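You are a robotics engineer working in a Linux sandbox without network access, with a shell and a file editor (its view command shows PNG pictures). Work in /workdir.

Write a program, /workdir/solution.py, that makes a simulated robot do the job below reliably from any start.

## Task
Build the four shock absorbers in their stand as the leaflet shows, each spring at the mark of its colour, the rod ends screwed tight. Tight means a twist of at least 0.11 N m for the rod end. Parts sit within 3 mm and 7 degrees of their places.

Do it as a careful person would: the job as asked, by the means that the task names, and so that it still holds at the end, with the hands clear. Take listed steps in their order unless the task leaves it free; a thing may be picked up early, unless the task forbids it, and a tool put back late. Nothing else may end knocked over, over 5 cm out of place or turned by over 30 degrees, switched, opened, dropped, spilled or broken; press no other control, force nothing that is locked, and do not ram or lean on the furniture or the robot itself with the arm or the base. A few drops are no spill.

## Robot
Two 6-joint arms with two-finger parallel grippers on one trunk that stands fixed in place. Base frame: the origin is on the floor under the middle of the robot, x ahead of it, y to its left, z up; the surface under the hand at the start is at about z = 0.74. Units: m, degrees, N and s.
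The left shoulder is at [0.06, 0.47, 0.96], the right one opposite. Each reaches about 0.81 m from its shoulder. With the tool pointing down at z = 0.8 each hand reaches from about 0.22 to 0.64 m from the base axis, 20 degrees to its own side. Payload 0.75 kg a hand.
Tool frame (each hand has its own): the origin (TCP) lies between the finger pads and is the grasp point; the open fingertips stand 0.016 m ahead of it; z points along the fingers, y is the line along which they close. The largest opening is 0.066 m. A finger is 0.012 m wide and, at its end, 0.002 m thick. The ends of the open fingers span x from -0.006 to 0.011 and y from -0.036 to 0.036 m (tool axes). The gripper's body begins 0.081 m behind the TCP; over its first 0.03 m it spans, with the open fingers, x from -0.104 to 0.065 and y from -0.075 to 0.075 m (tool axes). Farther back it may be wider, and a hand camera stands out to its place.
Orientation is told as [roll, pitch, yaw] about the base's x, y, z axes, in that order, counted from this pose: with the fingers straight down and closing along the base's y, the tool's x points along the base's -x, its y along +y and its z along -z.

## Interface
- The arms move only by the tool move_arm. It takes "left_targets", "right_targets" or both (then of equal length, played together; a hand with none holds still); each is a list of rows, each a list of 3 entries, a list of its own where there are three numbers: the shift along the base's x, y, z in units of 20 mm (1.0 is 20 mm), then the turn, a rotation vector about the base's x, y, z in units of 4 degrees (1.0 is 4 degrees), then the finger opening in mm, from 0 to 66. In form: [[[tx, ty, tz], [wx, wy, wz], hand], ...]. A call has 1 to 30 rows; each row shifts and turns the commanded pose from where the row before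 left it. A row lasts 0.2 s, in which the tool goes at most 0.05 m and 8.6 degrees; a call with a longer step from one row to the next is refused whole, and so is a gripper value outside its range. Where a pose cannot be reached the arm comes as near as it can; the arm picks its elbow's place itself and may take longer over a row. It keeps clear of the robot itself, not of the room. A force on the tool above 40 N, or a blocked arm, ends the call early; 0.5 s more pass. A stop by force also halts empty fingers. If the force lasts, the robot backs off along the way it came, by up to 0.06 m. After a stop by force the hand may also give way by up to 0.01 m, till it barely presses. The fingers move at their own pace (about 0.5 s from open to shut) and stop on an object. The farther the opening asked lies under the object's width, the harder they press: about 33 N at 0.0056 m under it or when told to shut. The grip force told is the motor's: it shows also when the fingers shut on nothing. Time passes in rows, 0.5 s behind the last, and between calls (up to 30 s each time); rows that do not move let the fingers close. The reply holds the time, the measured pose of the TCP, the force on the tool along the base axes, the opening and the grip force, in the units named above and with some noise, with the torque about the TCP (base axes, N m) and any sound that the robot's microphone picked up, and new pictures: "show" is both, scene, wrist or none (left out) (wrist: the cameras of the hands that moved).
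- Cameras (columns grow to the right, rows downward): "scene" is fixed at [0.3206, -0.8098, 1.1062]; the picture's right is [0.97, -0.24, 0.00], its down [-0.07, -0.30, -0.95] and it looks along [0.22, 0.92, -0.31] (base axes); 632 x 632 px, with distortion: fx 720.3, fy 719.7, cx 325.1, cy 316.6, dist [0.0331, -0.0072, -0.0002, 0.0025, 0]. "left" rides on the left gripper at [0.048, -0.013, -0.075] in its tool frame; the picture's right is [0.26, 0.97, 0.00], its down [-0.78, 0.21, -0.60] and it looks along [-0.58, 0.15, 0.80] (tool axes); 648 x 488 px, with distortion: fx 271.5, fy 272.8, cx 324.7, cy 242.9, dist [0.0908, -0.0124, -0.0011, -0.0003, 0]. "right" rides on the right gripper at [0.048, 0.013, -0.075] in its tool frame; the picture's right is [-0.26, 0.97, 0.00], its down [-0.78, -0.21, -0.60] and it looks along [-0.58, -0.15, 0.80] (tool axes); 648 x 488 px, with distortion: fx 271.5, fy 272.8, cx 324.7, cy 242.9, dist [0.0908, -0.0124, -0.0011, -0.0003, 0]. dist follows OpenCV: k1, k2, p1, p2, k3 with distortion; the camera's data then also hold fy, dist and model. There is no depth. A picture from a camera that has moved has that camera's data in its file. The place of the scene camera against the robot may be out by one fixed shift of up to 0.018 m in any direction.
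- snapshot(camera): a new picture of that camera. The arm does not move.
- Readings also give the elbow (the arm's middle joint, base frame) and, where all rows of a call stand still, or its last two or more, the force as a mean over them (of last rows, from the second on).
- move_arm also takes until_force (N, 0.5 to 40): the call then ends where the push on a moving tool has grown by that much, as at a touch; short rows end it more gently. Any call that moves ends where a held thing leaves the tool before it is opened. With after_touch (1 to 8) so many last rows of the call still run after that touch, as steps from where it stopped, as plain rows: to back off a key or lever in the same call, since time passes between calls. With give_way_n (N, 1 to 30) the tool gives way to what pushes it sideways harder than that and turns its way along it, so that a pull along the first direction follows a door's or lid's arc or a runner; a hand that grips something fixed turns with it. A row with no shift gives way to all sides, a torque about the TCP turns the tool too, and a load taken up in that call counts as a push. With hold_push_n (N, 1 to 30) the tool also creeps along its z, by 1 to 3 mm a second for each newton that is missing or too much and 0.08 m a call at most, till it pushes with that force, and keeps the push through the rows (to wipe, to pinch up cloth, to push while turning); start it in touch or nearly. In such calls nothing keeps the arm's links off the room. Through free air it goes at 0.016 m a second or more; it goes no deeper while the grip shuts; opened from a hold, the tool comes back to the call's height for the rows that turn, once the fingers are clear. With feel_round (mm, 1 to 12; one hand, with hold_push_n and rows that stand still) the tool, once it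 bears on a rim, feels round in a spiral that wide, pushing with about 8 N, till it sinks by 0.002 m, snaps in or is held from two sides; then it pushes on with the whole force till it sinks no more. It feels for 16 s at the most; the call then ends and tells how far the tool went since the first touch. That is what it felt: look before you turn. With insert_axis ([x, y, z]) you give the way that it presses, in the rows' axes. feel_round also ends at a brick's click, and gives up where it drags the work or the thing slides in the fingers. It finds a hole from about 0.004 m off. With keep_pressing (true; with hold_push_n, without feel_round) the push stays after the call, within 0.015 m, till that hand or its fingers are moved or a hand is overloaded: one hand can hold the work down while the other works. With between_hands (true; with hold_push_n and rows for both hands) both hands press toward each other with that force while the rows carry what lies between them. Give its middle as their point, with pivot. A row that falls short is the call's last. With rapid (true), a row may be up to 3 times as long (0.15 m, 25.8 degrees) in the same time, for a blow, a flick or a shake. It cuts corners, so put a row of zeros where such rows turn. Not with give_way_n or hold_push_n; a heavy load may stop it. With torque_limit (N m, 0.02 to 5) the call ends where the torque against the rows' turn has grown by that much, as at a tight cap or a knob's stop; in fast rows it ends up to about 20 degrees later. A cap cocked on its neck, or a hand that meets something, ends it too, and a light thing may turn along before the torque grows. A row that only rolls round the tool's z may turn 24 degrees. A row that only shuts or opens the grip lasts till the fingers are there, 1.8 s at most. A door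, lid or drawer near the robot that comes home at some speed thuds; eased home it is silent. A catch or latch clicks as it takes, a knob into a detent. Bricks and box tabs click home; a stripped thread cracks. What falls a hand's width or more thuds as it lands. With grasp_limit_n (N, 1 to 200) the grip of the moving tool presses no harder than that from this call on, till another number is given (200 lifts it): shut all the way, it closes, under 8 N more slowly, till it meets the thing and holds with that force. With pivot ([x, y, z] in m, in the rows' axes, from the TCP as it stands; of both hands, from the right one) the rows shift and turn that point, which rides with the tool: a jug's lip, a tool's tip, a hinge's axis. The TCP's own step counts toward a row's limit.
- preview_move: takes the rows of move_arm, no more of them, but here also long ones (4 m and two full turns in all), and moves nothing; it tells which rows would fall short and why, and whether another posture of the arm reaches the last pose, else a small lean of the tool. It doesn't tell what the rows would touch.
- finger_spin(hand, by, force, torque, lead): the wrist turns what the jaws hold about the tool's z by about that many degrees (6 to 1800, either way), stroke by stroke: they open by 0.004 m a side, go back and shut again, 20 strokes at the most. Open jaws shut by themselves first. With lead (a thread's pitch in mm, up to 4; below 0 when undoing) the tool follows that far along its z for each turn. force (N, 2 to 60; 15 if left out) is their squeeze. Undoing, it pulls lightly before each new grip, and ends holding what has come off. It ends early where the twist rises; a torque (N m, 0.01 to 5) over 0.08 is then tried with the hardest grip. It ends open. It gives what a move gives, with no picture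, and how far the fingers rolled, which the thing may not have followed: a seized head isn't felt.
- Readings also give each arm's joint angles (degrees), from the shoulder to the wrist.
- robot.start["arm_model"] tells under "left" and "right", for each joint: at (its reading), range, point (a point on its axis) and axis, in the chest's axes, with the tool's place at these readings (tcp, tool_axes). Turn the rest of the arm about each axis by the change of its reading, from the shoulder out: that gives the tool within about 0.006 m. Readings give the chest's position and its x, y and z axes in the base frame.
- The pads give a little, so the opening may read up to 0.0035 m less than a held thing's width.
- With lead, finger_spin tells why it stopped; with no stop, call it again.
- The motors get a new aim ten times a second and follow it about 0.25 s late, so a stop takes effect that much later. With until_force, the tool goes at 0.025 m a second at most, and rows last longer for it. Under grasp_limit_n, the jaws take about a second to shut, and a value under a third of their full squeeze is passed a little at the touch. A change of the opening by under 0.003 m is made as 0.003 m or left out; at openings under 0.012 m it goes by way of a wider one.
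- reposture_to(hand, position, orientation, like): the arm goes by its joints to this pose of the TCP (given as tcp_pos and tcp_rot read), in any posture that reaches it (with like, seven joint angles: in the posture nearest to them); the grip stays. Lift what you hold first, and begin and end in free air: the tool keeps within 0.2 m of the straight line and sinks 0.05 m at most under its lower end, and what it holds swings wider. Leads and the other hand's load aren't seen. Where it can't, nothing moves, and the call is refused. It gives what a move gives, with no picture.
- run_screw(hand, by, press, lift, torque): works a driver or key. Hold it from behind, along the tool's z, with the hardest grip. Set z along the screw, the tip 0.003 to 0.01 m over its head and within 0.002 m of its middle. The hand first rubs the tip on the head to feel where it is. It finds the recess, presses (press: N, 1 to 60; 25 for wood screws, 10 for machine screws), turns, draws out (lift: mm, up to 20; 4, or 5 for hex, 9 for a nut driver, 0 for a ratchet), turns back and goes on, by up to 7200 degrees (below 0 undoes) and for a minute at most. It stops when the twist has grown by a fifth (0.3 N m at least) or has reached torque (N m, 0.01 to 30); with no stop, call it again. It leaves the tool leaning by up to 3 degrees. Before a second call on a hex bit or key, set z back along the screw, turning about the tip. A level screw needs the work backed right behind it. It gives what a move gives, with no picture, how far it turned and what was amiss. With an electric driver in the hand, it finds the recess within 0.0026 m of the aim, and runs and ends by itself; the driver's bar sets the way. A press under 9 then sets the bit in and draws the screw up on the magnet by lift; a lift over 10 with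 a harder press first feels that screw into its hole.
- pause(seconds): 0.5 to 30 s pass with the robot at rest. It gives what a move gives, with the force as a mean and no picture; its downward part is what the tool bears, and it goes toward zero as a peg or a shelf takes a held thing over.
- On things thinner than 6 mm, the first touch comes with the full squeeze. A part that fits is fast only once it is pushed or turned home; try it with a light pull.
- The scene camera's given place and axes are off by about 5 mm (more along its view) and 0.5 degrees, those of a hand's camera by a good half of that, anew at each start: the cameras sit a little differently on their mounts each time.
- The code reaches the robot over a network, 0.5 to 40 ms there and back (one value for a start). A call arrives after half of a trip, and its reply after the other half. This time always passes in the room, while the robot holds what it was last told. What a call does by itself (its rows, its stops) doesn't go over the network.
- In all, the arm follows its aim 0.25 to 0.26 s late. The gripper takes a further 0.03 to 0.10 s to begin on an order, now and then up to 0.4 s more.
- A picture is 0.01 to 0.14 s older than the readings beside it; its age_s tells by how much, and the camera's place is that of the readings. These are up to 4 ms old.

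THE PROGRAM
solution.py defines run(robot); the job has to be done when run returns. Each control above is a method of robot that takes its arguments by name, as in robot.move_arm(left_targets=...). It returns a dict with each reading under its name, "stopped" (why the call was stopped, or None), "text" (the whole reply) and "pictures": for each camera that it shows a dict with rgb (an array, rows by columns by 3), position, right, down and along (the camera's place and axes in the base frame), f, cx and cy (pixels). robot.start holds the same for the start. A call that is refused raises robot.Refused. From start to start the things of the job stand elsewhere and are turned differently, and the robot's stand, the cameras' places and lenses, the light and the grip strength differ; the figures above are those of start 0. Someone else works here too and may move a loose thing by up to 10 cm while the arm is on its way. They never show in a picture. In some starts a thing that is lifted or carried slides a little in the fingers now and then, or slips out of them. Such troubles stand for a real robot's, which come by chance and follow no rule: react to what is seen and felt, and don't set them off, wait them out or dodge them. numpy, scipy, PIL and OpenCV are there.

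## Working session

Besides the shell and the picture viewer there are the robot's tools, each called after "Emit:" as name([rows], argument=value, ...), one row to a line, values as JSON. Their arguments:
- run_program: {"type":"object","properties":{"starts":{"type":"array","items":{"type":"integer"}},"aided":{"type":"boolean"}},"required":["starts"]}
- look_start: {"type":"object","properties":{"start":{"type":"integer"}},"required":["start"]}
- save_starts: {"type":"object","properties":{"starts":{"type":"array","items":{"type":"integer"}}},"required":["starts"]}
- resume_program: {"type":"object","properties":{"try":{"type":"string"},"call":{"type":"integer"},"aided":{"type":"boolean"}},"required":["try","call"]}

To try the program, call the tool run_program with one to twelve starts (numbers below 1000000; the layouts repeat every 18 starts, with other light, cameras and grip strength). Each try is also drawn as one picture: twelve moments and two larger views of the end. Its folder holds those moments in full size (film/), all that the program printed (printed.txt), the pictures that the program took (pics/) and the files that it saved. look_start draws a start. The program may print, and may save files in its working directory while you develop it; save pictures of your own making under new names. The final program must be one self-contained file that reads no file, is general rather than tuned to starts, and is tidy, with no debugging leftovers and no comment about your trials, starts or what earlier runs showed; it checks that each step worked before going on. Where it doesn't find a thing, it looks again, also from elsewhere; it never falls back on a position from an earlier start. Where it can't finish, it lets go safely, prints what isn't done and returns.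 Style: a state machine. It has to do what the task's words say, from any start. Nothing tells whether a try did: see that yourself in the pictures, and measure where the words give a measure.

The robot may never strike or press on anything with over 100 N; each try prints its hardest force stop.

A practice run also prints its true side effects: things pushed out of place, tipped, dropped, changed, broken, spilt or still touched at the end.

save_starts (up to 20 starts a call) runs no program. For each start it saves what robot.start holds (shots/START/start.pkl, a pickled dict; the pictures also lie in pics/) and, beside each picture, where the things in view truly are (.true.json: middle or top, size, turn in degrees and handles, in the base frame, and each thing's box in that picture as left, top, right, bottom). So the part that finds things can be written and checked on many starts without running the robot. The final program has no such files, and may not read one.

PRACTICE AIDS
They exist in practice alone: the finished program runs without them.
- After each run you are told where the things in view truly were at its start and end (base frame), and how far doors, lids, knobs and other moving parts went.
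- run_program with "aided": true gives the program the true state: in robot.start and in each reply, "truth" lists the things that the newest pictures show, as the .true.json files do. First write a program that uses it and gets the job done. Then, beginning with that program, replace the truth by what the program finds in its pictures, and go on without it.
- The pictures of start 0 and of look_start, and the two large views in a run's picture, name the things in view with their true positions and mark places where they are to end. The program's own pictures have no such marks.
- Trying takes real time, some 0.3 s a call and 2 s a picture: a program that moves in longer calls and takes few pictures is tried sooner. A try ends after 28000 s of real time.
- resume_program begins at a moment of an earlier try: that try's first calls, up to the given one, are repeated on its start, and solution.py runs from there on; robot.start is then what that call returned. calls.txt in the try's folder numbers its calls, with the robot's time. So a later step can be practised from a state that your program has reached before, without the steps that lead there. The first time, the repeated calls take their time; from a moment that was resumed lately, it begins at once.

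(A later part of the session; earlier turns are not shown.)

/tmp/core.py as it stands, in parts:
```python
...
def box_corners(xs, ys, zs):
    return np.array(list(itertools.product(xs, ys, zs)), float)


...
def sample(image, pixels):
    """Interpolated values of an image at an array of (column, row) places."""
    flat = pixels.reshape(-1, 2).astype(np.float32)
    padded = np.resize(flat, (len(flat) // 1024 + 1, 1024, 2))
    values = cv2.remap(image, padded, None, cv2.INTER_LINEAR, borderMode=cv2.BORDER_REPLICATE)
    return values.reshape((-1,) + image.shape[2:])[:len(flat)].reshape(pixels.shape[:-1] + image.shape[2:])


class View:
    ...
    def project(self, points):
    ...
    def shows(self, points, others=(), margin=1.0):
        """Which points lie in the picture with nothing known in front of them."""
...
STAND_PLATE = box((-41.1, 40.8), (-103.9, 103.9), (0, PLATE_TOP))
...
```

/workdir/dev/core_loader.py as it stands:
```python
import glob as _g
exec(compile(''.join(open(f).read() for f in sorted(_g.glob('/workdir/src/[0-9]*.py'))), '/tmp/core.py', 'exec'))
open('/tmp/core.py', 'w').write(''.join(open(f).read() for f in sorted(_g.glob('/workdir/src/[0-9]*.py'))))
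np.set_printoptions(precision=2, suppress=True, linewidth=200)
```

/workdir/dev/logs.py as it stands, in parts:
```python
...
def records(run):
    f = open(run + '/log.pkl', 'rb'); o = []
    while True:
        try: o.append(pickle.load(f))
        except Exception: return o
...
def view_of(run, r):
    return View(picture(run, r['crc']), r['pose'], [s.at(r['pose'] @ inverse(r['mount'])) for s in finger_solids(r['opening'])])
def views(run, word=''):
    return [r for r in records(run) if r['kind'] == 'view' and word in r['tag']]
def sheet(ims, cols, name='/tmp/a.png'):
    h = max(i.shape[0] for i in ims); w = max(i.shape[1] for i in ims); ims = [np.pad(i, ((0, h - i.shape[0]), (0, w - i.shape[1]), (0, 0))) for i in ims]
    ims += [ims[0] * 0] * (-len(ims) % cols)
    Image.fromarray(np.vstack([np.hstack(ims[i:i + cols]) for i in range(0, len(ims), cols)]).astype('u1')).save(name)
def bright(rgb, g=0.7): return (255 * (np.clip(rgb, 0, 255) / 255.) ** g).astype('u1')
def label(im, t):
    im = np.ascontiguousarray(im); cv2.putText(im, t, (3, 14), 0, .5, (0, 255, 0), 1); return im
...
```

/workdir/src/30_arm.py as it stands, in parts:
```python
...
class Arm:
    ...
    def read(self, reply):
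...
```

```bash
cd /workdir; cat src/60_plan.py src/80_job.py dev/harness.py dev/common.py dev/p8.py dev/logs.py; cat build.sh
```

```text
# ---------------------------------------------------------------- planning

BODY_MARGIN = 5.0
AMPLE = 20.0
TURNS = np.arange(0, 360, 7.5)
NO_BALLS = np.zeros((0, 4))


def clearance(tools, opening, balls, load=NO_BALLS, tip_allowance=0.0):
    """Room to spare for the hand, and for balls that ride with it, at each of the tool poses."""
    shape = tools.shape[:-2]
    tools = tools.reshape(-1, 4, 4)
    bodies = [(solid, 0.0) for solid in finger_solids(opening)] + [(solid, BODY_MARGIN) for solid in HAND_BODY]
    room = np.full(len(tools), AMPLE)
    backward = inverse(tools)
    for solid, margin in bodies:
        corners = carry(tools, solid.corners)
        above = corners[..., 2] - ground_at(corners, 3)
        above = np.where((solid.corners[:, 2] > 0) & (above > 0), above + tip_allowance, above)
        before = (LEAFLET_X + LEAFLET_LEAN * corners[..., 2] - corners[..., 0]) * 0.94
        room = np.minimum(room, np.minimum(above, before).min(-1) - margin)
        low, high = corners.min(1) - AMPLE - margin, corners.max(1) + AMPLE + margin
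        which, ball = np.nonzero((balls[:, 2] + balls[:, 3] > low[:, 2:]) & (room > 0)[:, None])
        near = np.maximum(low[which] - balls[ball, :3], balls[ball, :3] - high[which]).max(1) < balls[ball, 3]
        which, ball = which[near], ball[near]
        local = carry(backward[which], balls[ball, None, :3])[:, 0]
        np.minimum.at(room, which, solid.distance(local) - balls[ball, 3] - margin)
    for point, radius in zip(load[:, :3], load[:, 3]):
        places = carry(tools, point[None])
        room = np.minimum.reduce([room, (length(places - balls[:, :3]) - balls[:, 3]).min(1) - radius,
                                  (places[..., 2] - ground_at(places))[:, 0] - radius])
    return room.reshape(shape)


def joint_comfort(joints):
    """Zero for a posture well inside the arm's range, rising toward its ends, infinite outside."""
    inside = np.minimum(joints - JOINT_LOW, JOINT_HIGH - joints)
    cost = (np.clip(1 - inside / [20, 8, 22, 20, 12, 15], 0, 1) ** 2 * [1, 2, 4, 1, 3, 1]).sum(-1)
    return np.where((inside > [0, 0.5, 3, 3, 2, 3]).all(-1), cost, np.inf)


def rate_poses(arm, tools, rises, opening, balls):
    """Cost and joint angles of tool poses that are approached from straight above."""
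    stack = np.array([raised(tools, rise) for rise in rises])
    joints = arm.model.joints(stack)
    cost = joint_comfort(joints).max(0)
    cost[(abs(np.diff(joints, axis=0)) > 45).any((0, -1)) | (tools[..., 2, 2] > -0.15)] = np.inf
    room = np.full(cost.shape, AMPLE)
    for poses, postures in zip(stack, joints):
        usable = np.isfinite(cost) & (room > 0.5)
        room[usable] = np.minimum.reduce([room[usable], clearance(poses[usable], opening, balls, tip_allowance=AMPLE),
                                          arm.trunk_room(postures[usable]) + 2])
    return cost + np.where(room > 0.5, 6 * np.exp(-np.maximum(room, 0) / 4), np.inf), joints[-1]


def route(arm, goal, balls, load):
    """Joint path to a posture, arched high enough to pass over everything; None if there is none."""
    time = np.linspace(0, 1, 49)[:, None]
    arch = np.sin(np.pi / 2 * np.clip(np.minimum(time, 1 - time) / 0.35, 0, 1))
    best = (-np.inf, None)
    for lift, fold in ((0, 0), (4, 0), (9, 0), (15, 0), (14, 14), (23, 0), (25, 20), (34, 0), (40, 25)):
        share = time ** 2 * (3 - 2 * time) if lift else time
        path = arm.joints + share * (goal - arm.joints) + arch * [0, -lift, fold, 0, 0, 0]
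        room = np.minimum(clearance(arm.model.tool(path), max(arm.opening, arm.asked), balls, load), arm.trunk_room(path) + 12)
        ramps = [min(end, 10) - 1.5 + np.cumsum(np.r_[0, length(np.diff(links(arm.sign, way)[3][:, :3, 3], axis=0))]) / 6
                 for end, way in ((room[0], path), (room[-1], path[::-1]))]
        spare = (room - np.minimum(np.minimum(ramps[0], ramps[1][::-1]), 16)).min()
        if spare >= 0:
            return path
        if room.min() > 0 and spare > best[0]:
            best = (spare, path)
    return best[1]


def viewpoint(arm, point, distance, slope, balls, avoid=()):
    """Posture from which the camera sees a point, with its line of sight about that far from upright."""
    sight = unit(np.array([-0.3, -0.1 * arm.sign, 1]))
    heading, tilt, roll = (grid.ravel() for grid in np.meshgrid(np.arange(0, 360, 15), np.arange(0, 71, 10),
                                                                np.arange(-150, 181, 30)))
    tools = hanging(heading, tilt, roll)
    ways = tools[:, :3, :3] @ sight
    tools[:, :3, 3] = point - distance * ways - tools[:, :3, :3] @ arm.mount[:3, 3]
    joints = arm.model.joints(tools)
    cost = (joint_comfort(joints) + ((angle_between(ways, -UP) - slope) / 14) ** 2
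            + np.nan_to_num(abs(joints - arm.joints).max(1)) / 60)
    for way in avoid:
        cost += 8 * (angle_between(ways, way) < 25)
    shortlist = np.argsort(cost)[:60]
    shortlist = shortlist[np.isfinite(cost[shortlist])]
    room = np.minimum(clearance(tools[shortlist], WIDEST, balls), arm.trunk_room(joints[shortlist]) + 8)
    shortlist = shortlist[room > 15]
    return joints[shortlist[0]] if len(shortlist) else None


# ---------------------------------------------------------------- the job

STAND_GUESS = (465.0, 35.0, BOARD_HEIGHT)
PARKED = np.array([-10.0, 0, 95, 0, 80, 0])
CALIBRATION_VIEWS = ((30, 10, 0, 270), (65, 35, -30, 230), (10, 40, 30, 200), (40, 25, 60, 220), (45, 20, -70, 200))
SURVEY_POINTS = ((-110, 45), (90, 60), (90, 210), (70, 350), (-110, 340), (-110, 190))


class Builder:
    def __init__(self, robot):
        self.robot = robot
        self.arms = [Arm(robot, name, shift(*-np.array(STAND_GUESS))) for name in ("left", "right")]
        self.loose, self.built = [], []
        self.held = None

    def obstacles(self, but=None):
        return np.vstack([FIXED_BALLS] + [part.balls for part in self.loose + self.built if part is not but])

    def travel(self, arm, goal, **options):
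        """Take an arm to a posture, with the other one parked out of its way."""
        for other in self.arms:
            if other is not arm and goal is not PARKED and abs(other.joints - PARKED).max() > 5:
                self.travel(other, PARKED)
        path = route(arm, goal, self.obstacles(), NO_BALLS)
        if path is None:
            raise Blocked("no clear way")
        arm.follow(arm.paced(path), **options)

    def look_from(self, arm, posture):
        self.travel(arm, posture, rest=2, picture=True)
        return arm.view()

    def look_at(self, arm, point, distance, slope, avoid=()):
        posture = viewpoint(arm, np.array(point, float), distance, slope, self.obstacles(), avoid)
        return None if posture is None else self.look_from(arm, posture)

    def calibrate(self, arm):
        """Find the stand, then view it from several sides to learn the arm's errors."""
        for heading, tilt, roll, distance in CALIBRATION_VIEWS:
            tool = hanging(arm.sign * heading, tilt, arm.sign * roll)
            tool[:3, 3] = -tool[:3, :3] @ (arm.mount[:3, 3] + distance * unit(np.array([-0.25, -0.1 * arm.sign, 1])))
            view = self.look_from(arm, arm.model.joints(tool))
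            if not arm.model.sightings:
                guess = Fit(search_labels(view, 110, np.arange(-9, 10, 3))[1], [8, 8, 20, 6, 6, 3])
            else:
                guess = Fit(np.eye(4), [8, 8, 8, 3, 3, 3])
            p0 = view.pose.copy()
            ok = sight_stand(arm, view, guess, (10, 8, 6, 4, 2.5, 2))
            print(ok, '%.1f' % length(gap(p0, view.pose)[:3]), end=' ')


# ================= development harness (not part of the final program)
import pickle, sys, types, zlib, os, time, traceback
np.set_printoptions(precision=2, suppress=True, linewidth=200)
def _register():
    m = types.ModuleType('sol'); sys.modules['sol'] = m
    for k, v in list(globals().items()):
        if isinstance(v, (type, types.FunctionType)) and getattr(v, '__module__', '') in (globals().get('__name__', 'builtins'), 'sol', 'builtins') and k[0] != '_':
            try: v.__module__ = 'sol'
            except TypeError: continue
            setattr(m, k, v)
def _slim(rep):
    o = {k: v for k, v in rep.items() if k != 'pictures'}
    o['pictures'] = {h: dict({k: v for k, v in p.items() if k != 'rgb'}, crc=zlib.crc32(np.ascontiguousarray(p['rgb']).tobytes())) for h, p in (rep.get('pictures') or {}).items()}
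    return o
class Spy:
    def __init__(s, robot):
        s._r = robot; s.start = robot.start; s.Refused = robot.Refused; s.n = 0; s.last = robot.start; s.f = open('log.pkl', 'wb'); s.truth = robot.start.get('truth')
        s.note('call', name='start', args={}, rep=_slim(robot.start))
    def note(s, kind, **d):
        pickle.dump(dict(d, kind=kind, n=s.n), s.f); s.f.flush()
    def __getattr__(s, name):
        if name.startswith('__'): raise AttributeError(name)
        def f(**k):
            rep = getattr(s._r, name)(**k); s.n += 1
            if 'clock' in rep: s.last = rep
            if rep.get('truth') is not None: s.truth = rep['truth']
            s.note('call', name=name, args=k, rep=_slim(rep)); return rep
        return f
class _P(pickle.Pickler):
    def persistent_id(s, o):
        if isinstance(o, Spy): return 'robot'
        if isinstance(o, dict) and 'pictures' in o and 'stopped' in o: return 'reply'
        if isinstance(o, View): return 'view'
        if isinstance(o, Kind): return 'kind:' + o.name
def checkpoint(spy, state, tag=''):
    os.makedirs('ck', exist_ok=True)
    with open('ck/%04d.pkl' % spy.n, 'wb') as f: _P(f).dump(state)
def restore(spy, path):
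    class U(pickle.Unpickler):
        def persistent_load(s, i):
            if i.startswith('kind:'): return [k for k in globals().values() if isinstance(k, Kind) and k.name == i[5:]][0]
            return {'robot': spy, 'reply': spy.start if spy else None, 'view': None}[i]
    if spy: spy.n = int(os.path.basename(path)[:4])
    return U(open(path, 'rb')).load()
_view = Arm.view
def _logged_view(arm, picture=None):
    v = _view(arm, picture); pic = picture or arm.reply['pictures'][arm.name]
    arm.robot.note('view', tag=TAG[0], hand=arm.name, pose=v.pose, tool=arm.tool, joints=arm.joints, mount=arm.mount, opening=arm.opening, crc=zlib.crc32(np.ascontiguousarray(pic['rgb']).tobytes()), truth=arm.reply.get('truth'))
    return v
Arm.view = _logged_view
TAG = ['']
NAMES = {'shock damper': DAMPER, 'preload collar': COLLAR, 'coil spring': SPRING, 'spring cup': CUP, 'rod end': ROD_END}
def stand_of(truth):
    d = min([t['centre'] for t in truth if 'damper' in t['name']], key=lambda c: c[1]); return np.array([d[0] * 1000 - 2.6, d[1] * 1000 - 135, 749])
def true_part(S, t):
    k = NAMES[t['name']]; c = np.array(t['centre']) * 1000 - S
    T = shift(*c) @ rz(t['yaw'] + 90) @ (ry(t['tilt']) if t['tilt'] > 30 else np.eye(4)) @ shift(0, 0, -k.height / 2)
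    if t['tilt'] < 30: T[2, 3] = t['foot_top_z'][0] * 1000 - S[2]
    return Part(k, T)
def run(robot):
    _register(); spy = Spy(robot); B = Builder(spy); S = stand_of(spy.start['truth']); rng = np.random.default_rng(int(spy.start['truth'][1]['centre'][0] * 1000))
    known = {}
    def note_truth():
        for t in spy.truth:
            if t['name'] in NAMES: known[(t['name'], tuple(np.round(t['centre'], 2)))] = t
    note_truth()
    try:
        TAG[0] = 'start'
        for a in B.arms: print(a.find_mount(a.view()), end=' '); a.reposture(PARKED)
        for a in B.arms:
            TAG[0] = 'cal'; B.calibrate(a); TAG[0] = 'survey'
            for x, y in SURVEY_POINTS:
                v = B.look_at(a, (x, -a.sign * y, 0), 250, 0); note_truth()
                if v is None: print('noview', x, y)
            spy.note('model', hand=a.name, model=a.model)
        B.loose = [true_part(S, t) for t in known.values()]; spy.note('parts', S=S, known=known); print(len(known))
        checkpoint(spy, B); print('CK', spy.n)
        picks = []
        for kind, n in zip(KINDS, (1, 2, 2, 2, 3)):
            L = [p for p in B.loose if p.kind is kind]; L.sort(key=lambda p: -(abs(p.tilt - kind.rests[0].tilt) > 20) * 2 - rng.random())
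            for p in L[:n]:
                ri = np.argmin([abs(r.tilt - p.tilt) for r in kind.rests]); r = kind.rests[ri]; turns = TURNS[::2] if r.standing else np.array([0.])
                T = (p.pose @ rz(turns))[:, None] @ r.grasps; best = []
                for a in B.arms:
                    c, q = rate_poses(a, T, (0, 15, 35), kind.width + 16, B.obstacles(p)); c = c + rng.random(c.shape) * 3 + 3 * (T[..., 2, 2] < -0.96); i = np.unravel_index(np.argmin(c), c.shape); best.append((c[i], a.name, a, q[i], p))
                best = min(best, key=lambda b: b[0])
                if np.isfinite(best[0]): picks.append(best)
                else: print('nopick', kind.name, p.middle)
        for c, _, a, q, p in sorted(picks, key=lambda b: b[1], reverse=True):
            TAG[0] = 'hover ' + p.kind.name; a.asked = p.kind.width + 16; B.look_from(a, q); spy.note('target', pose=p.pose, name=p.kind.name)
    except Exception: print(traceback.format_exc()[-500:])
import glob, pickle, zlib, json, os, sys
import numpy as np
from PIL import Image
exec(open('/workdir/dev/core_loader.py').read())
def records(run):
    f = open(run + '/log.pkl', 'rb'); o = []
    while True:
        try: o.append(pickle.load(f))
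        except Exception: return o
_idx = {}
def picture(run, crc):
    if run not in _idx:
        c = run + '/crc.json'
        if not os.path.exists(c):
            json.dump({zlib.crc32(np.array(Image.open(p).convert('RGB')).tobytes()): p for p in glob.glob(run + '/pics/*.png')}, open(c, 'w'))
        _idx[run] = json.load(open(c))
    p = _idx[run][str(crc)]; d = json.load(open(p[:-3] + 'json')); d['rgb'] = np.array(Image.open(p).convert('RGB')); return d
def view_of(run, r):
    return View(picture(run, r['crc']), r['pose'], [s.at(r['pose'] @ inverse(r['mount'])) for s in finger_solids(r['opening'])])
def views(run, word=''):
    return [r for r in records(run) if r['kind'] == 'view' and word in r['tag']]
def sheet(ims, cols, name='/tmp/a.png'):
    h = max(i.shape[0] for i in ims); w = max(i.shape[1] for i in ims); ims = [np.pad(i, ((0, h - i.shape[0]), (0, w - i.shape[1]), (0, 0))) for i in ims]
    ims += [ims[0] * 0] * (-len(ims) % cols)
    Image.fromarray(np.vstack([np.hstack(ims[i:i + cols]) for i in range(0, len(ims), cols)]).astype('u1')).save(name)
def bright(rgb, g=0.7): return (255 * (np.clip(rgb, 0, 255) / 255.) ** g).astype('u1')
def label(im, t):
    im = np.ascontiguousarray(im); cv2.putText(im, t, (3, 14), 0, .5, (0, 255, 0), 1); return im
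def crop(v, P, half, size=400, pts=None, g=0.7):
    """upright perspective crop around a world point, half width in mm"""
    P = np.array(P, float); f = unit(P - v.eye); a = unit(np.cross(f, UP)); b = np.cross(f, a); t = np.linspace(-half, half, size)
    uv = v.project(P + a * t[None, :, None] + b * t[:, None, None]).astype('f4')
    im = bright(cv2.remap(v.rgb, uv[..., 0], uv[..., 1], cv2.INTER_CUBIC), g)
    for Q, col in pts or []:
        if not len(Q): continue
        d = np.atleast_2d(Q) - v.eye; d = d / (d @ f)[:, None] * length(P - v.eye)
        for x, y in zip(d @ a, d @ b): cv2.circle(im, (int(round((x + half) / 2 / half * (size - 1) * 16)), int(round((y + half) / 2 / half * (size - 1) * 16))), 14, col, -1, cv2.LINE_AA, 4)
    return im
def flat(v, T, half, z0, z1, res=0.1, g=0.7, grid=5):
    """picture laid on the plane through a part's axis that faces the camera"""
    e = carry(inverse(T), v.eye); a = unit(np.array([-e[1], e[0], 0])); u = np.arange(-half, half, res); w = np.arange(z1, z0, -res)
    uv = v.project(carry(T, (a * u[None, :, None] + UP * w[:, None, None]).reshape(-1, 3))).reshape(len(w), len(u), 2).astype('f4')
    im = bright(cv2.remap(v.rgb, uv[..., 0], uv[..., 1], cv2.INTER_CUBIC), g)
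    for k in range(int(np.ceil(z0 / grid)) * grid, int(z1), grid):
        y = int(round((z1 - k) / res)); im[y - 1:y, ::4] = (0, 255, 0); cv2.putText(im, str(k), (0, y - 2), 0, .4, (0, 255, 0))
    for k in range(-int(half // grid) * grid, int(half), grid): im[::4, int(round((k + half) / res))] = (0, 255, 0)
    return im
#!/bin/bash
cd /workdir; cat src/[0-9]*.py > /tmp/core.py
if [ "$1" = final ]; then cp /tmp/core.py solution.py; else cat /tmp/core.py dev/harness.py "$@" > solution.py; fi
python -c "import ast;ast.parse(open('solution.py').read())"
```

```bash
cd /workdir; ls runs/032_start6 runs/032_start6/pics | head -80; cat runs/032_start6/printed.txt; cat > /tmp/t.py <<'E'
exec(open('/workdir/dev/logs.py').read())
run='/workdir/runs/032_start6'
V=views(run,'survey')
print(len(V))
sheet([label(bright(view_of(run,r).rgb),str(i)) for i,r in enumerate(V[:6])],3,'/tmp/a.png')
sheet([label(bright(view_of(run,r).rgb),str(i)) for i,r in enumerate(V[6:])],3,'/tmp/b.png')
for r in V: print(r['pose'][:3,3], len(r['truth']), set(t['name'] for t in r['truth']))
E
python /tmp/t.py
```

```text
runs/032_start6:
calls.txt
ck
film
film.png
log.pkl
pics
printed.txt
solution.py

runs/032_start6/pics:
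000_left.json
000_left.png
000_right.json
000_right.png
000_scene.json
000_scene.png
003_left.json
003_left.png
005_left.json
005_left.png
006_left.json
006_left.png
008_left.json
008_left.png
009_left.json
009_left.png
011_left.json
011_left.png
012_left.json
012_left.png
014_left.json
014_left.png
015_left.json
015_left.png
016_left.json
016_left.png
018_left.json
018_left.png
021_right.json
021_right.png
022_right.json
022_right.png
024_right.json
024_right.png
025_right.json
025_right.png
027_right.json
027_right.png
028_right.json
028_right.png
030_right.json
030_right.png
031_right.json
031_right.png
032_right.json
032_right.png
034_right.json
034_right.png
035_right.json
035_right.png
True True True 29.7 True 2.2 True 4.0 True 1.7 True 0.7 True 39.0 True 1.9 True 4.9 True 1.6 True 1.1 16
CK 25
~~~~~~^^^^^^^^^^^^^^^^^^^^^^^^^^^^^^^^^^^^^^^^^^^^^^^^^^^^^^^^^^^^^^^^^^^^^^^^^^^
  File "solution.py", line 1059, in <lambda>
    L = [p for p in B.loose if p.kind is kind]; L.sort(key=lambda p: -(abs(p.tilt - kind.rests[0].tilt) > 20) * 2 - rng.random())
                                                                     ^^^^^^^^^^^^^^^^^^^^^^^^^^^^^^^^^^^^^^^^
TypeError: The numpy boolean negative, the `-` operator, is not supported, use the `~` operator or the logical_not function instead.

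6Traceback (most recent call last):
  File "/tmp/t.py", line 6, in <module>
    sheet([label(bright(view_of(run,r).rgb),str(i)) for i,r in enumerate(V[6:])],3,'/tmp/b.png')
    ~~~~~^^^^^^^^^^^^^^^^^^^^^^^^^^^^^^^^^^^^^^^^^^^^^^^^^^^^^^^^^^^^^^^^^^^^^^^^^^^^^^^^^^^^^^^
  File "<string>", line 23, in sheet
ValueError: max() iterable argument is empty
```

View /tmp/a.png

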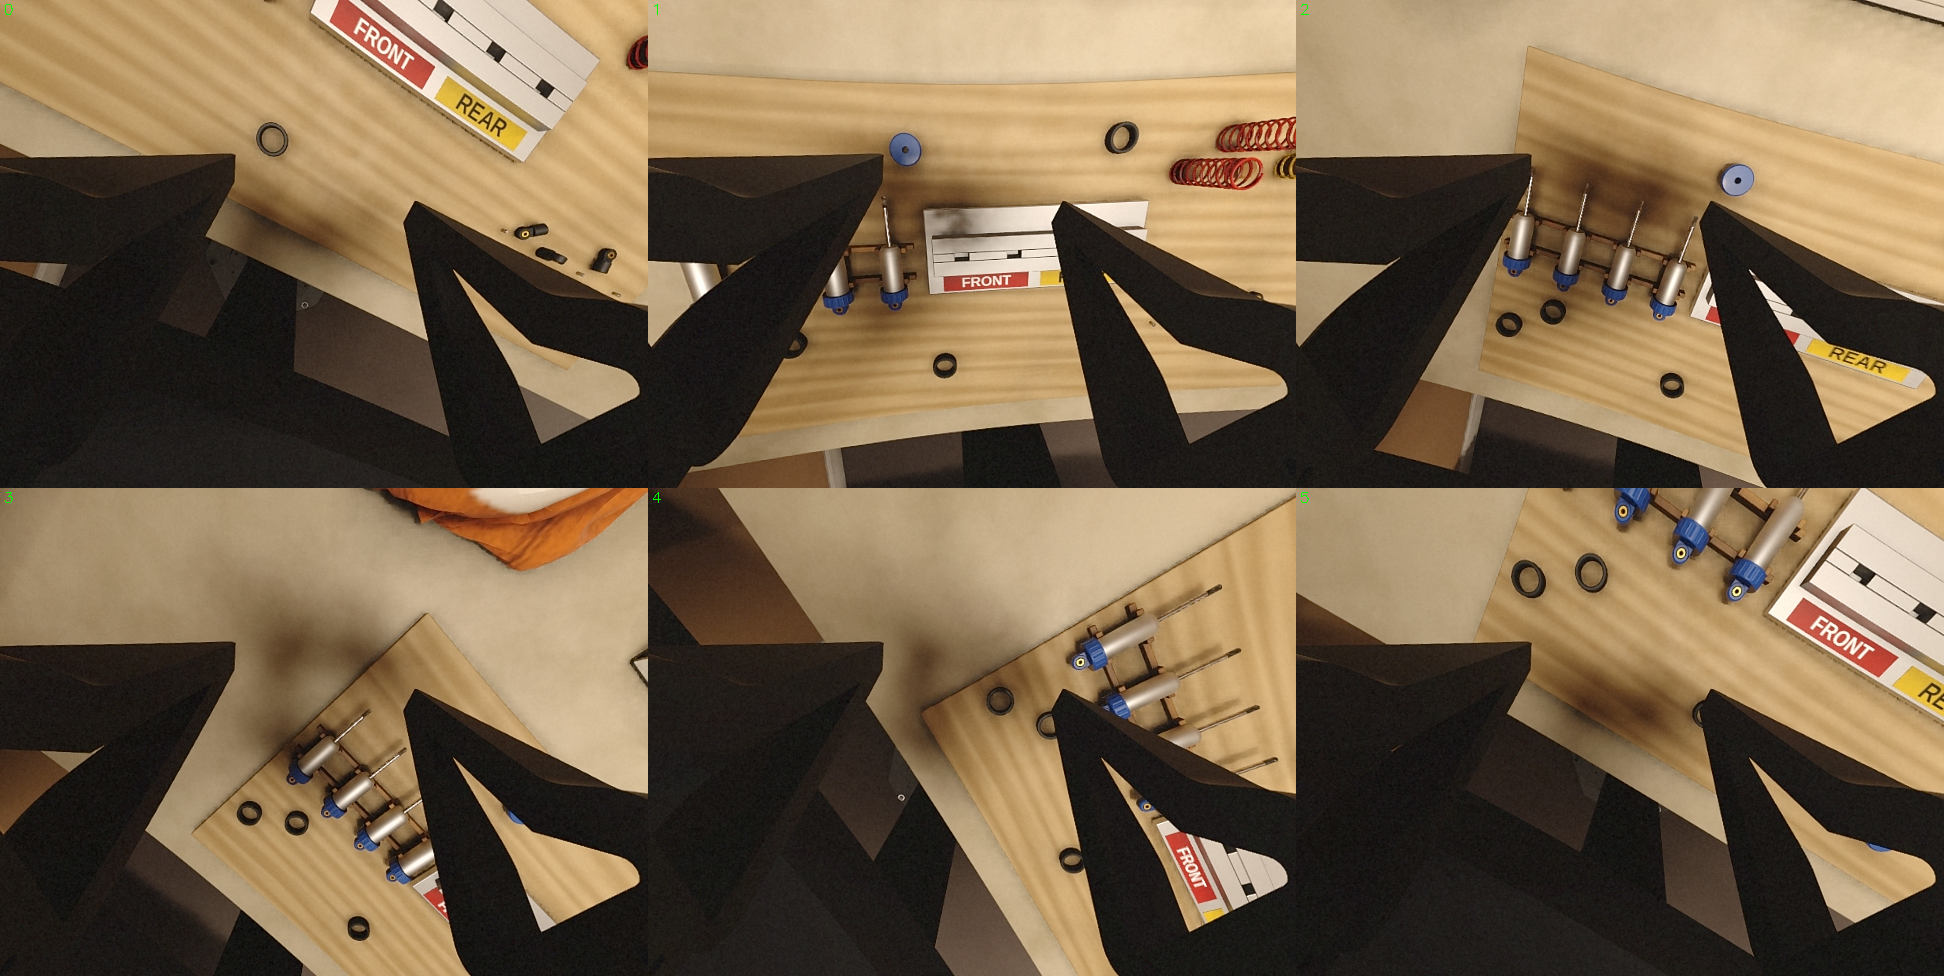

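```bash
cd /workdir; cat dev/core_loader.py; cat >> dev/core_loader.py <<'E'
import types as _t, sys as _s
_m = _t.ModuleType('sol'); _m.__dict__.update({k: v for k, v in globals().items() if isinstance(v, type)}); _s.modules['sol'] = _m
E
python /tmp/t.py; cat shots/6/*true.json 2>/dev/null | head -5; ls shots/6 shots/6/pics
```

```text
import glob as _g
exec(compile(''.join(open(f).read() for f in sorted(_g.glob('/workdir/src/[0-9]*.py'))), '/tmp/core.py', 'exec'))
open('/tmp/core.py', 'w').write(''.join(open(f).read() for f in sorted(_g.glob('/workdir/src/[0-9]*.py'))))
np.set_printoptions(precision=2, suppress=True, linewidth=200)
12
[-129.29   66.18  247.63] 16 {'coil spring', 'preload collar', 'spring cup', 'shock damper'}
[ 83.74  85.33 250.48] 16 {'coil spring', 'preload collar', 'spring cup', 'shock damper'}
[ 86.87 191.66 248.11] 16 {'coil spring', 'preload collar', 'spring cup', 'shock damper'}
[ 75.79 332.59 249.12] 16 {'coil spring', 'preload collar', 'spring cup', 'shock damper'}
[-98.05 324.41 250.57] 16 {'coil spring', 'preload collar', 'spring cup', 'shock damper'}
[-108.22  170.64  248.06] 16 {'coil spring', 'preload collar', 'spring cup', 'shock damper'}
[-129.93  -65.45  248.42] 16 {'coil spring', 'preload collar', 'spring cup', 'shock damper'}
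[ 33.35 -84.48 243.  ] 16 {'coil spring', 'preload collar', 'spring cup', 'shock damper'}
[  87.31 -191.17  249.72] 16 {'coil spring', 'preload collar', 'spring cup', 'shock damper'}
[  77.19 -331.48  248.87] 16 {'coil spring', 'preload collar', 'spring cup', 'shock damper'}
[ -99.56 -324.66  250.14] 16 {'coil spring', 'preload collar', 'spring cup', 'shock damper'}
[-107.39 -170.31  247.89] 16 {'coil spring', 'preload collar', 'spring cup', 'shock damper'}
shots/6:
pics
start.pkl

shots/6/pics:
000_left.json
000_left.png
000_left.true.json
000_right.json
000_right.png
000_right.true.json
000_scene.json
000_scene.png
000_scene.true.json
```

View /tmp/b.png

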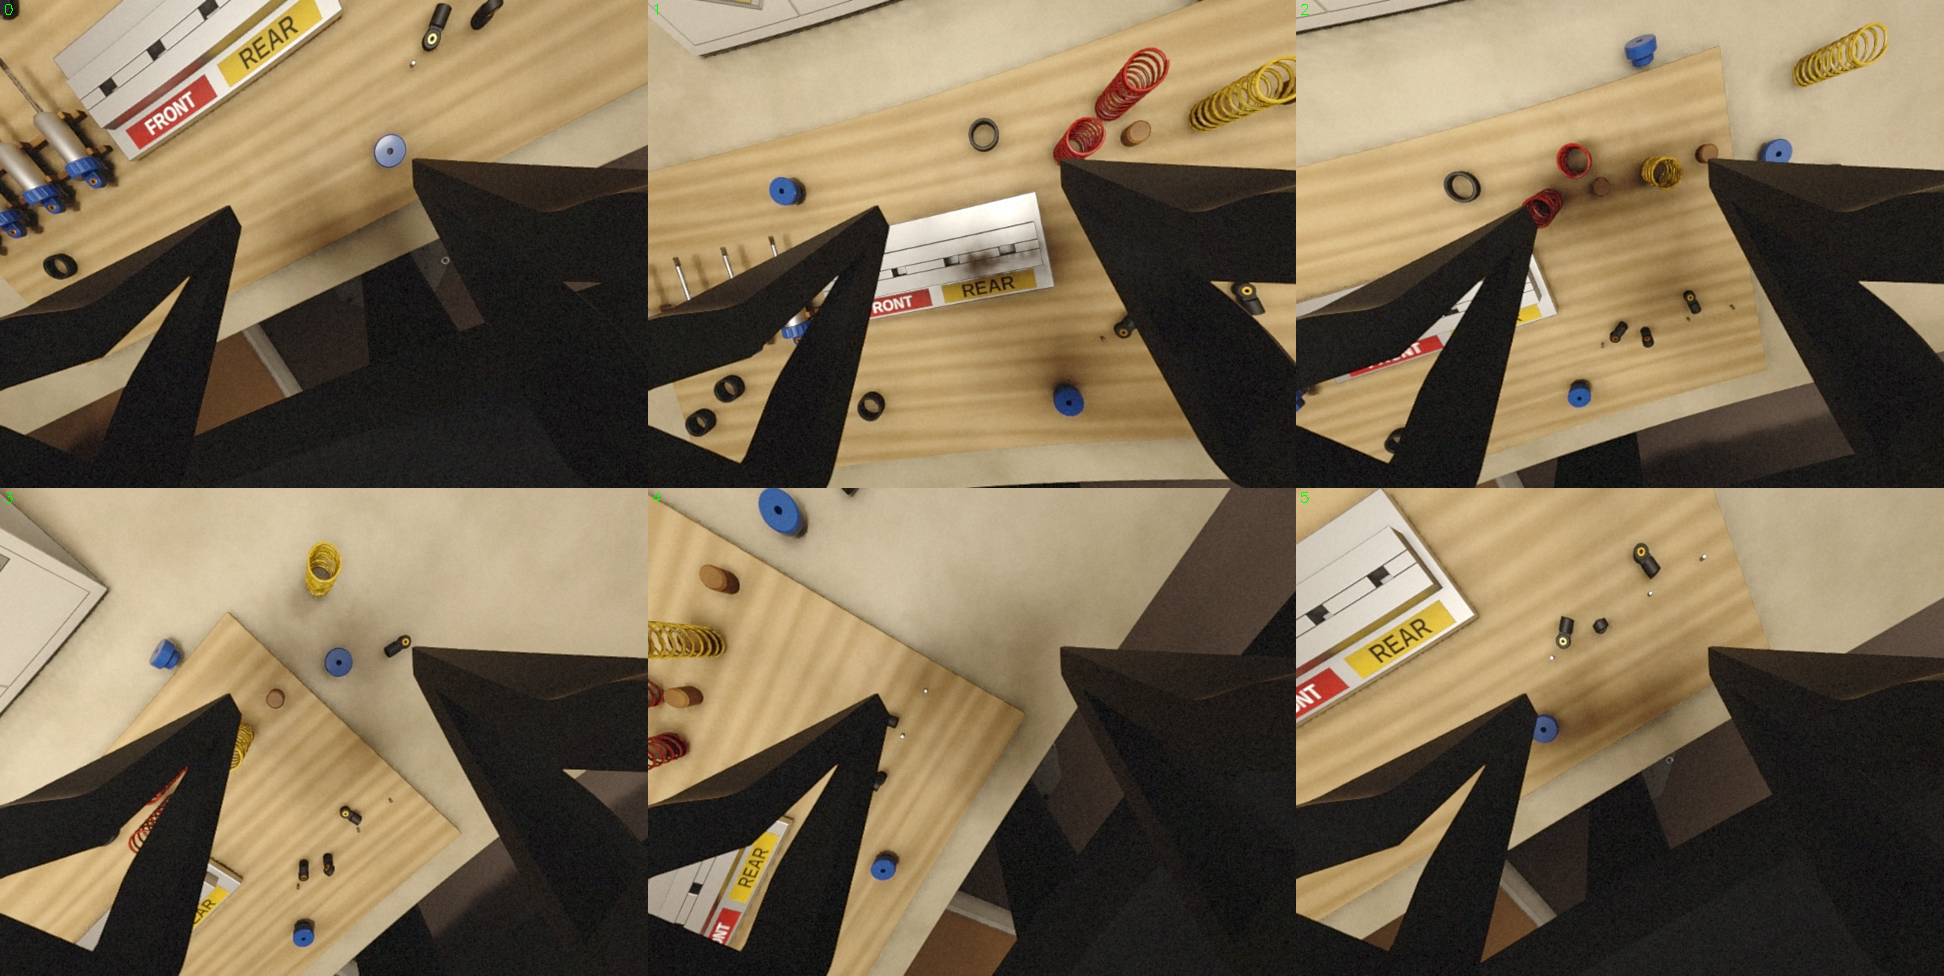

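```bash
cd /workdir; cat > /tmp/t.py <<'E'
exec(open('/workdir/dev/logs.py').read())
ims=[]
for s in range(18):
    im=np.array(Image.open(f'/workdir/shots/{s}/pics/000_right.png').convert('RGB'))[:260]
    ims.append(label(cv2.resize(im,(486,195),interpolation=cv2.INTER_AREA),str(s)))
sheet(ims,3)
E
python /tmp/t.py
```

```text
(no output)
```

View /tmp/a.png

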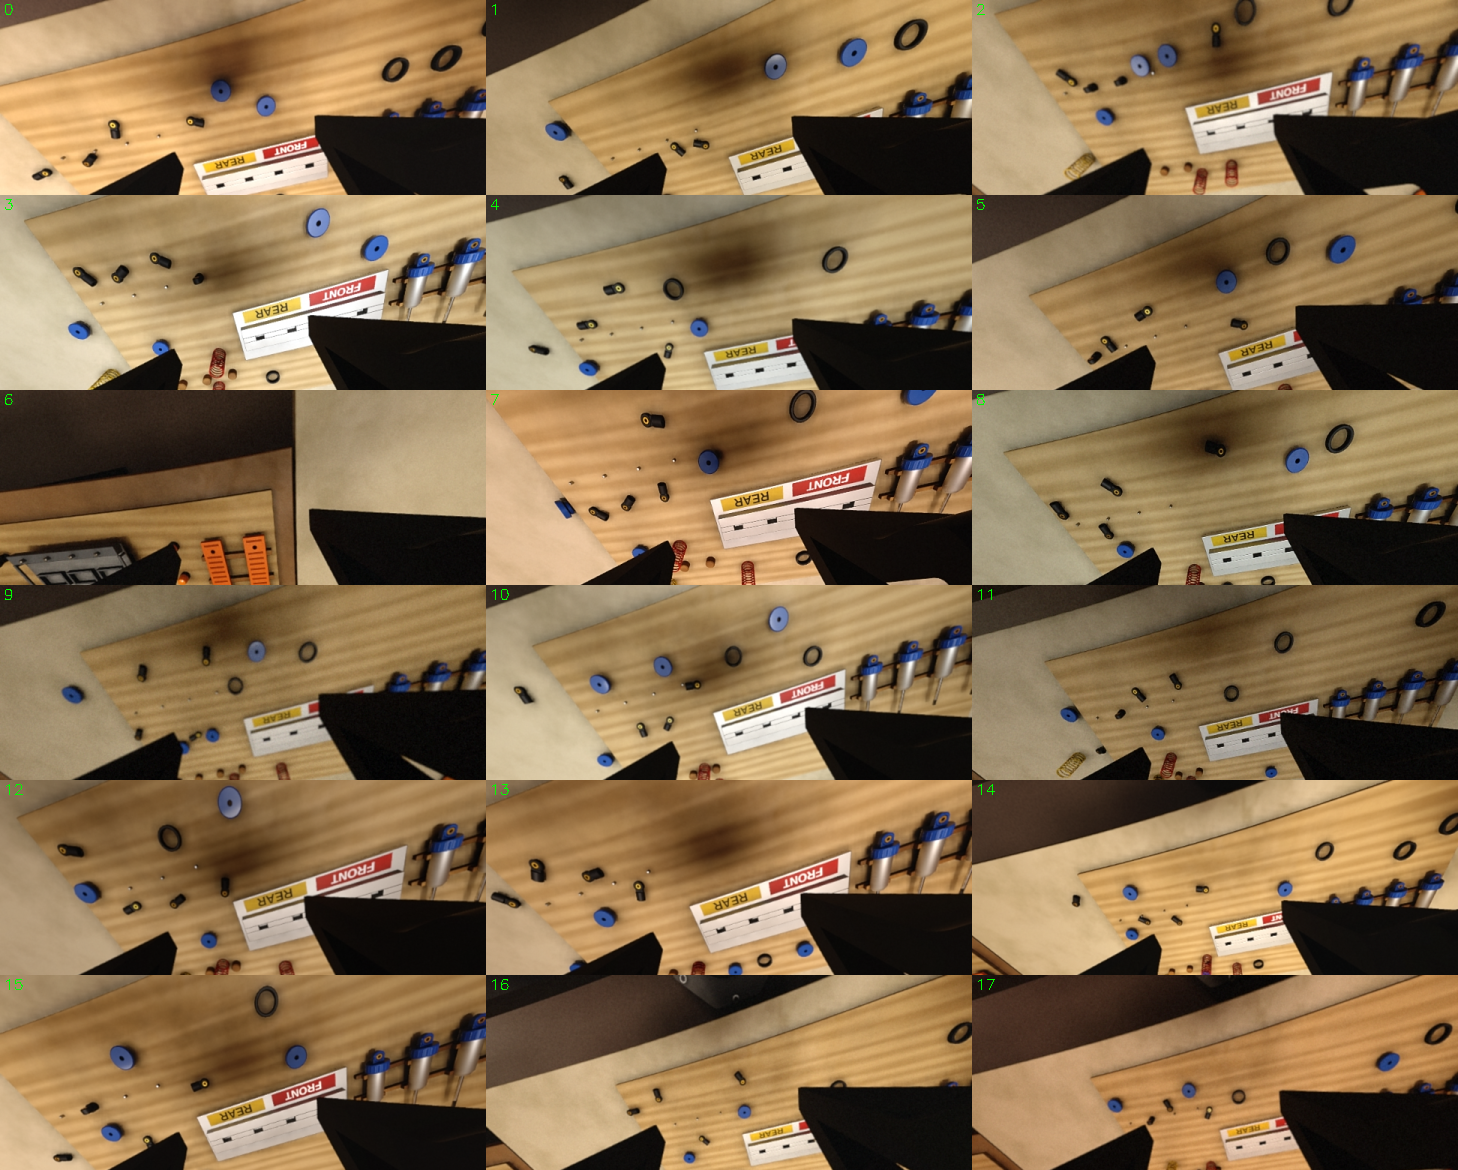

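```bash
cd /workdir; cat > /tmp/t.py <<'E'
exec(open('/workdir/dev/logs.py').read())
run='/workdir/runs/032_start6'
G=box_corners(np.arange(-170,130,10),np.arange(-290,290,10),[0])
for r in views(run):
    v=view_of(run,r); ok=v.shows(G,[STAND_PLATE])
    if ok.sum()>10: print(r['hand'],r['tag'],ok.sum(),np.median(sample(v.rgb,v.project(G[ok])),0))
run='/workdir/runs/031_start2'
R=records(run); print(set(r['kind'] for r in R))
for r in R:
    if r['kind'] not in ('call',): print(r['kind'],r['n'],r.get('tag'),[k for k in r if k not in('kind','n','tag')])
E
python /tmp/t.py | cut -c1-170
```

```text
left start 367 [158.89 118.47  68.91]
left cal 602 [171.51 129.59  74.86]
left cal 726 [182.76 138.08  80.09]
left cal 362 [179.55 134.02  75.73]
left cal 448 [197.67 148.45  85.09]
left cal 699 [169.98 128.16  73.57]
left survey 545 [175.12 133.09  77.76]
left survey 809 [169.99 127.11  71.7 ]
left survey 688 [143.81 105.35  56.21]
left survey 502 [153.32 113.03  63.38]
left survey 334 [171.08 127.3   72.01]
left survey 384 [153.53 113.34  64.37]
right cal 618 [164.25 129.88  79.2 ]
right cal 681 [162.3  126.88  75.36]
right cal 373 [171.43 134.89  81.38]
right cal 454 [158.55 123.92  73.14]
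right cal 681 [142.59 110.93  63.62]
right survey 584 [165.11 129.75  77.89]
right survey 750 [162.41 126.56  73.21]
right survey 744 [156.15 121.73  70.18]
right survey 561 [172.22 135.8   80.31]
right survey 385 [159.45 124.59  73.95]
right survey 414 [166.63 131.73  79.34]
{'view', 'call'}
view 52 collar hover ['hand', 'pose', 'tool', 'mount', 'opening', 'crc', 'S', 'truth']
view 58 collar shut ['hand', 'pose', 'tool', 'mount', 'opening', 'crc', 'S', 'truth']
view 59 collar up ['hand', 'pose', 'tool', 'mount', 'opening', 'crc', 'S', 'truth']
view 65 collar near ['hand', 'pose', 'tool', 'mount', 'opening', 'crc', 'S', 'truth']
view 80 collar in ['hand', 'pose', 'tool', 'mount', 'opening', 'crc', 'S', 'truth']
view 87 collar done ['hand', 'pose', 'tool', 'mount', 'opening', 'crc', 'S', 'truth']
view 87 collar done+ ['hand', 'pose', 'tool', 'mount', 'opening', 'crc', 'S', 'truth']
view 89 spring hover ['hand', 'pose', 'tool', 'mount', 'opening', 'crc', 'S', 'truth']
view 95 spring shut ['hand', 'pose', 'tool', 'mount', 'opening', 'crc', 'S', 'truth']
view 96 spring up ['hand', 'pose', 'tool', 'mount', 'opening', 'crc', 'S', 'truth']
view 103 spring near ['hand', 'pose', 'tool', 'mount', 'opening', 'crc', 'S', 'truth']
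view 118 spring in ['hand', 'pose', 'tool', 'mount', 'opening', 'crc', 'S', 'truth']
view 125 spring done ['hand', 'pose', 'tool', 'mount', 'opening', 'crc', 'S', 'truth']
view 125 spring done+ ['hand', 'pose', 'tool', 'mount', 'opening', 'crc', 'S', 'truth']
view 127 cup hover ['hand', 'pose', 'tool', 'mount', 'opening', 'crc', 'S', 'truth']
view 132 cup shut ['hand', 'pose', 'tool', 'mount', 'opening', 'crc', 'S', 'truth']
view 133 cup up ['hand', 'pose', 'tool', 'mount', 'opening', 'crc', 'S', 'truth']
view 140 cup near ['hand', 'pose', 'tool', 'mount', 'opening', 'crc', 'S', 'truth']
view 150 cup in ['hand', 'pose', 'tool', 'mount', 'opening', 'crc', 'S', 'truth']
view 157 cup done ['hand', 'pose', 'tool', 'mount', 'opening', 'crc', 'S', 'truth']
view 157 cup done+ ['hand', 'pose', 'tool', 'mount', 'opening', 'crc', 'S', 'truth']
```

```bash
cd /workdir; cat > /tmp/t.py <<'E'
exec(open('/workdir/dev/logs.py').read())
run='/workdir/runs/031_start2'
V=[r for r in views(run) if r['tag'].split()[1] in ('hover','up','near','done')]
sheet([label(bright(view_of(run,r).rgb)[:400,80:560],r['tag']) for r in V],4)
E
python /tmp/t.py
```

```text
(no output)
```

View /tmp/a.png

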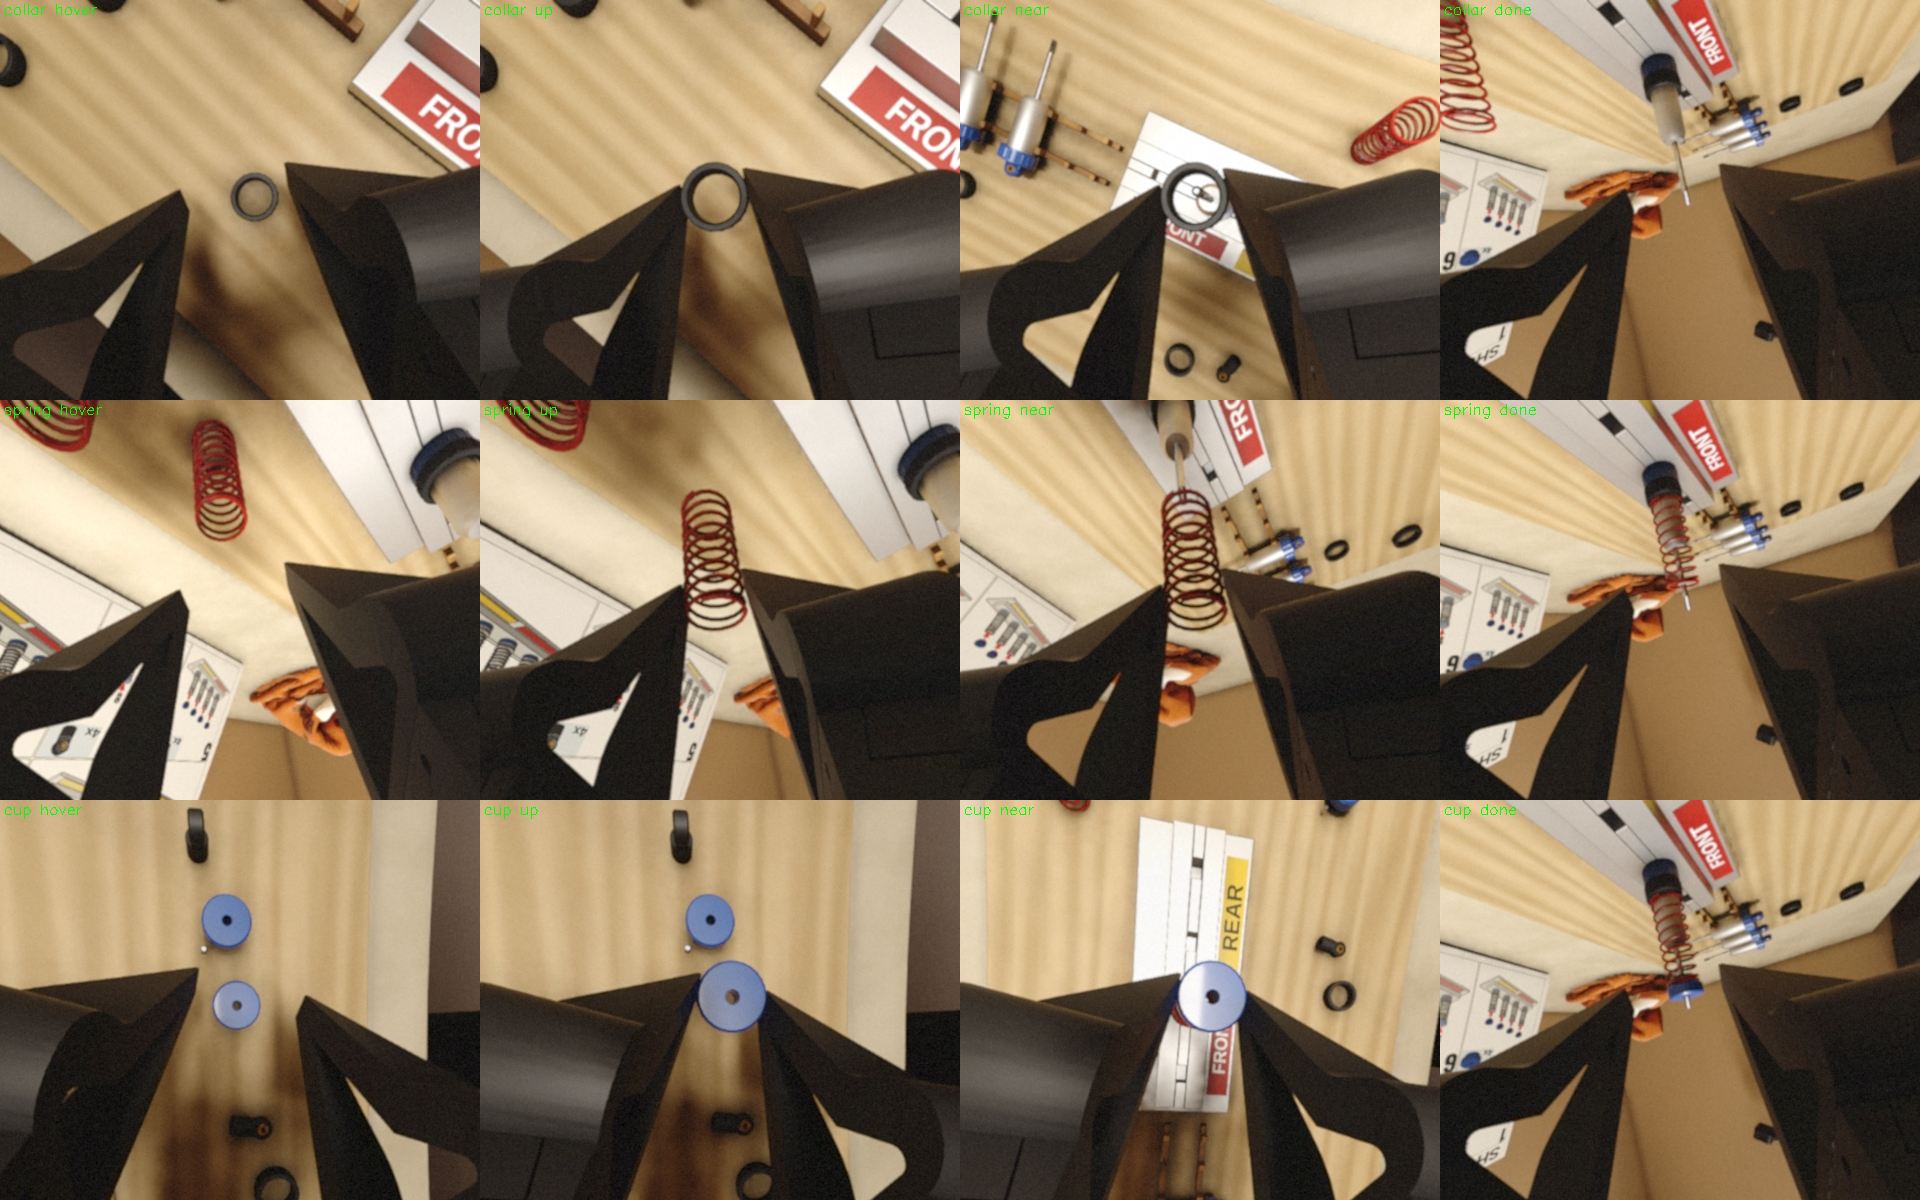

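```bash
cd /workdir; cat > /tmp/t.py <<'E'
exec(open('/workdir/dev/logs.py').read())
G=box_corners(np.arange(-170,130,10),np.arange(-290,290,10),[0])
def maps(v):
    ok=v.shows(G,[STAND_PLATE]); board=np.median(sample(v.rgb,v.project(G[ok])),0)
    n=cv2.GaussianBlur(v.rgb,(0,0),0.7)/board.astype('f4')
    r,g,b=np.moveaxis(np.log(n+np.float32([0.1,0.12,0.18])),-1,0)
    back=cv2.morphologyEx(r,cv2.MORPH_CLOSE,np.ones((41,41),'u1'))
    ramp=lambda x,a,c: np.clip((x-a)/(c-a),0,1)
    blue=ramp(b-r,0.55,0.95); red=ramp(r-g,0.35,0.75); yellow=ramp(g-b,0.2,0.6)
    dark=ramp(back-r,0.45,1.05)*ramp(b-r,-0.15,0.1)
    return blue,red,yellow,dark,ramp(b-r,-0.5,1)
ims=[]
for run,w,idx in (('/workdir/runs/032_start6','survey',(2,7,9)),('/workdir/runs/031_start2','hover',(1,2))):
    V=views(run,w)
    for i in idx:
        v=view_of(run,V[i]); blue,red,yellow,dark,x=maps(v)
        ims+=[bright(v.rgb)[:400],(np.dstack([np.maximum(red,yellow),yellow,blue])*255)[:400],(np.dstack([dark,dark,dark])*255)[:400]]
sheet(ims,3)
E
python /tmp/t.py
```

```text
(no output)
```

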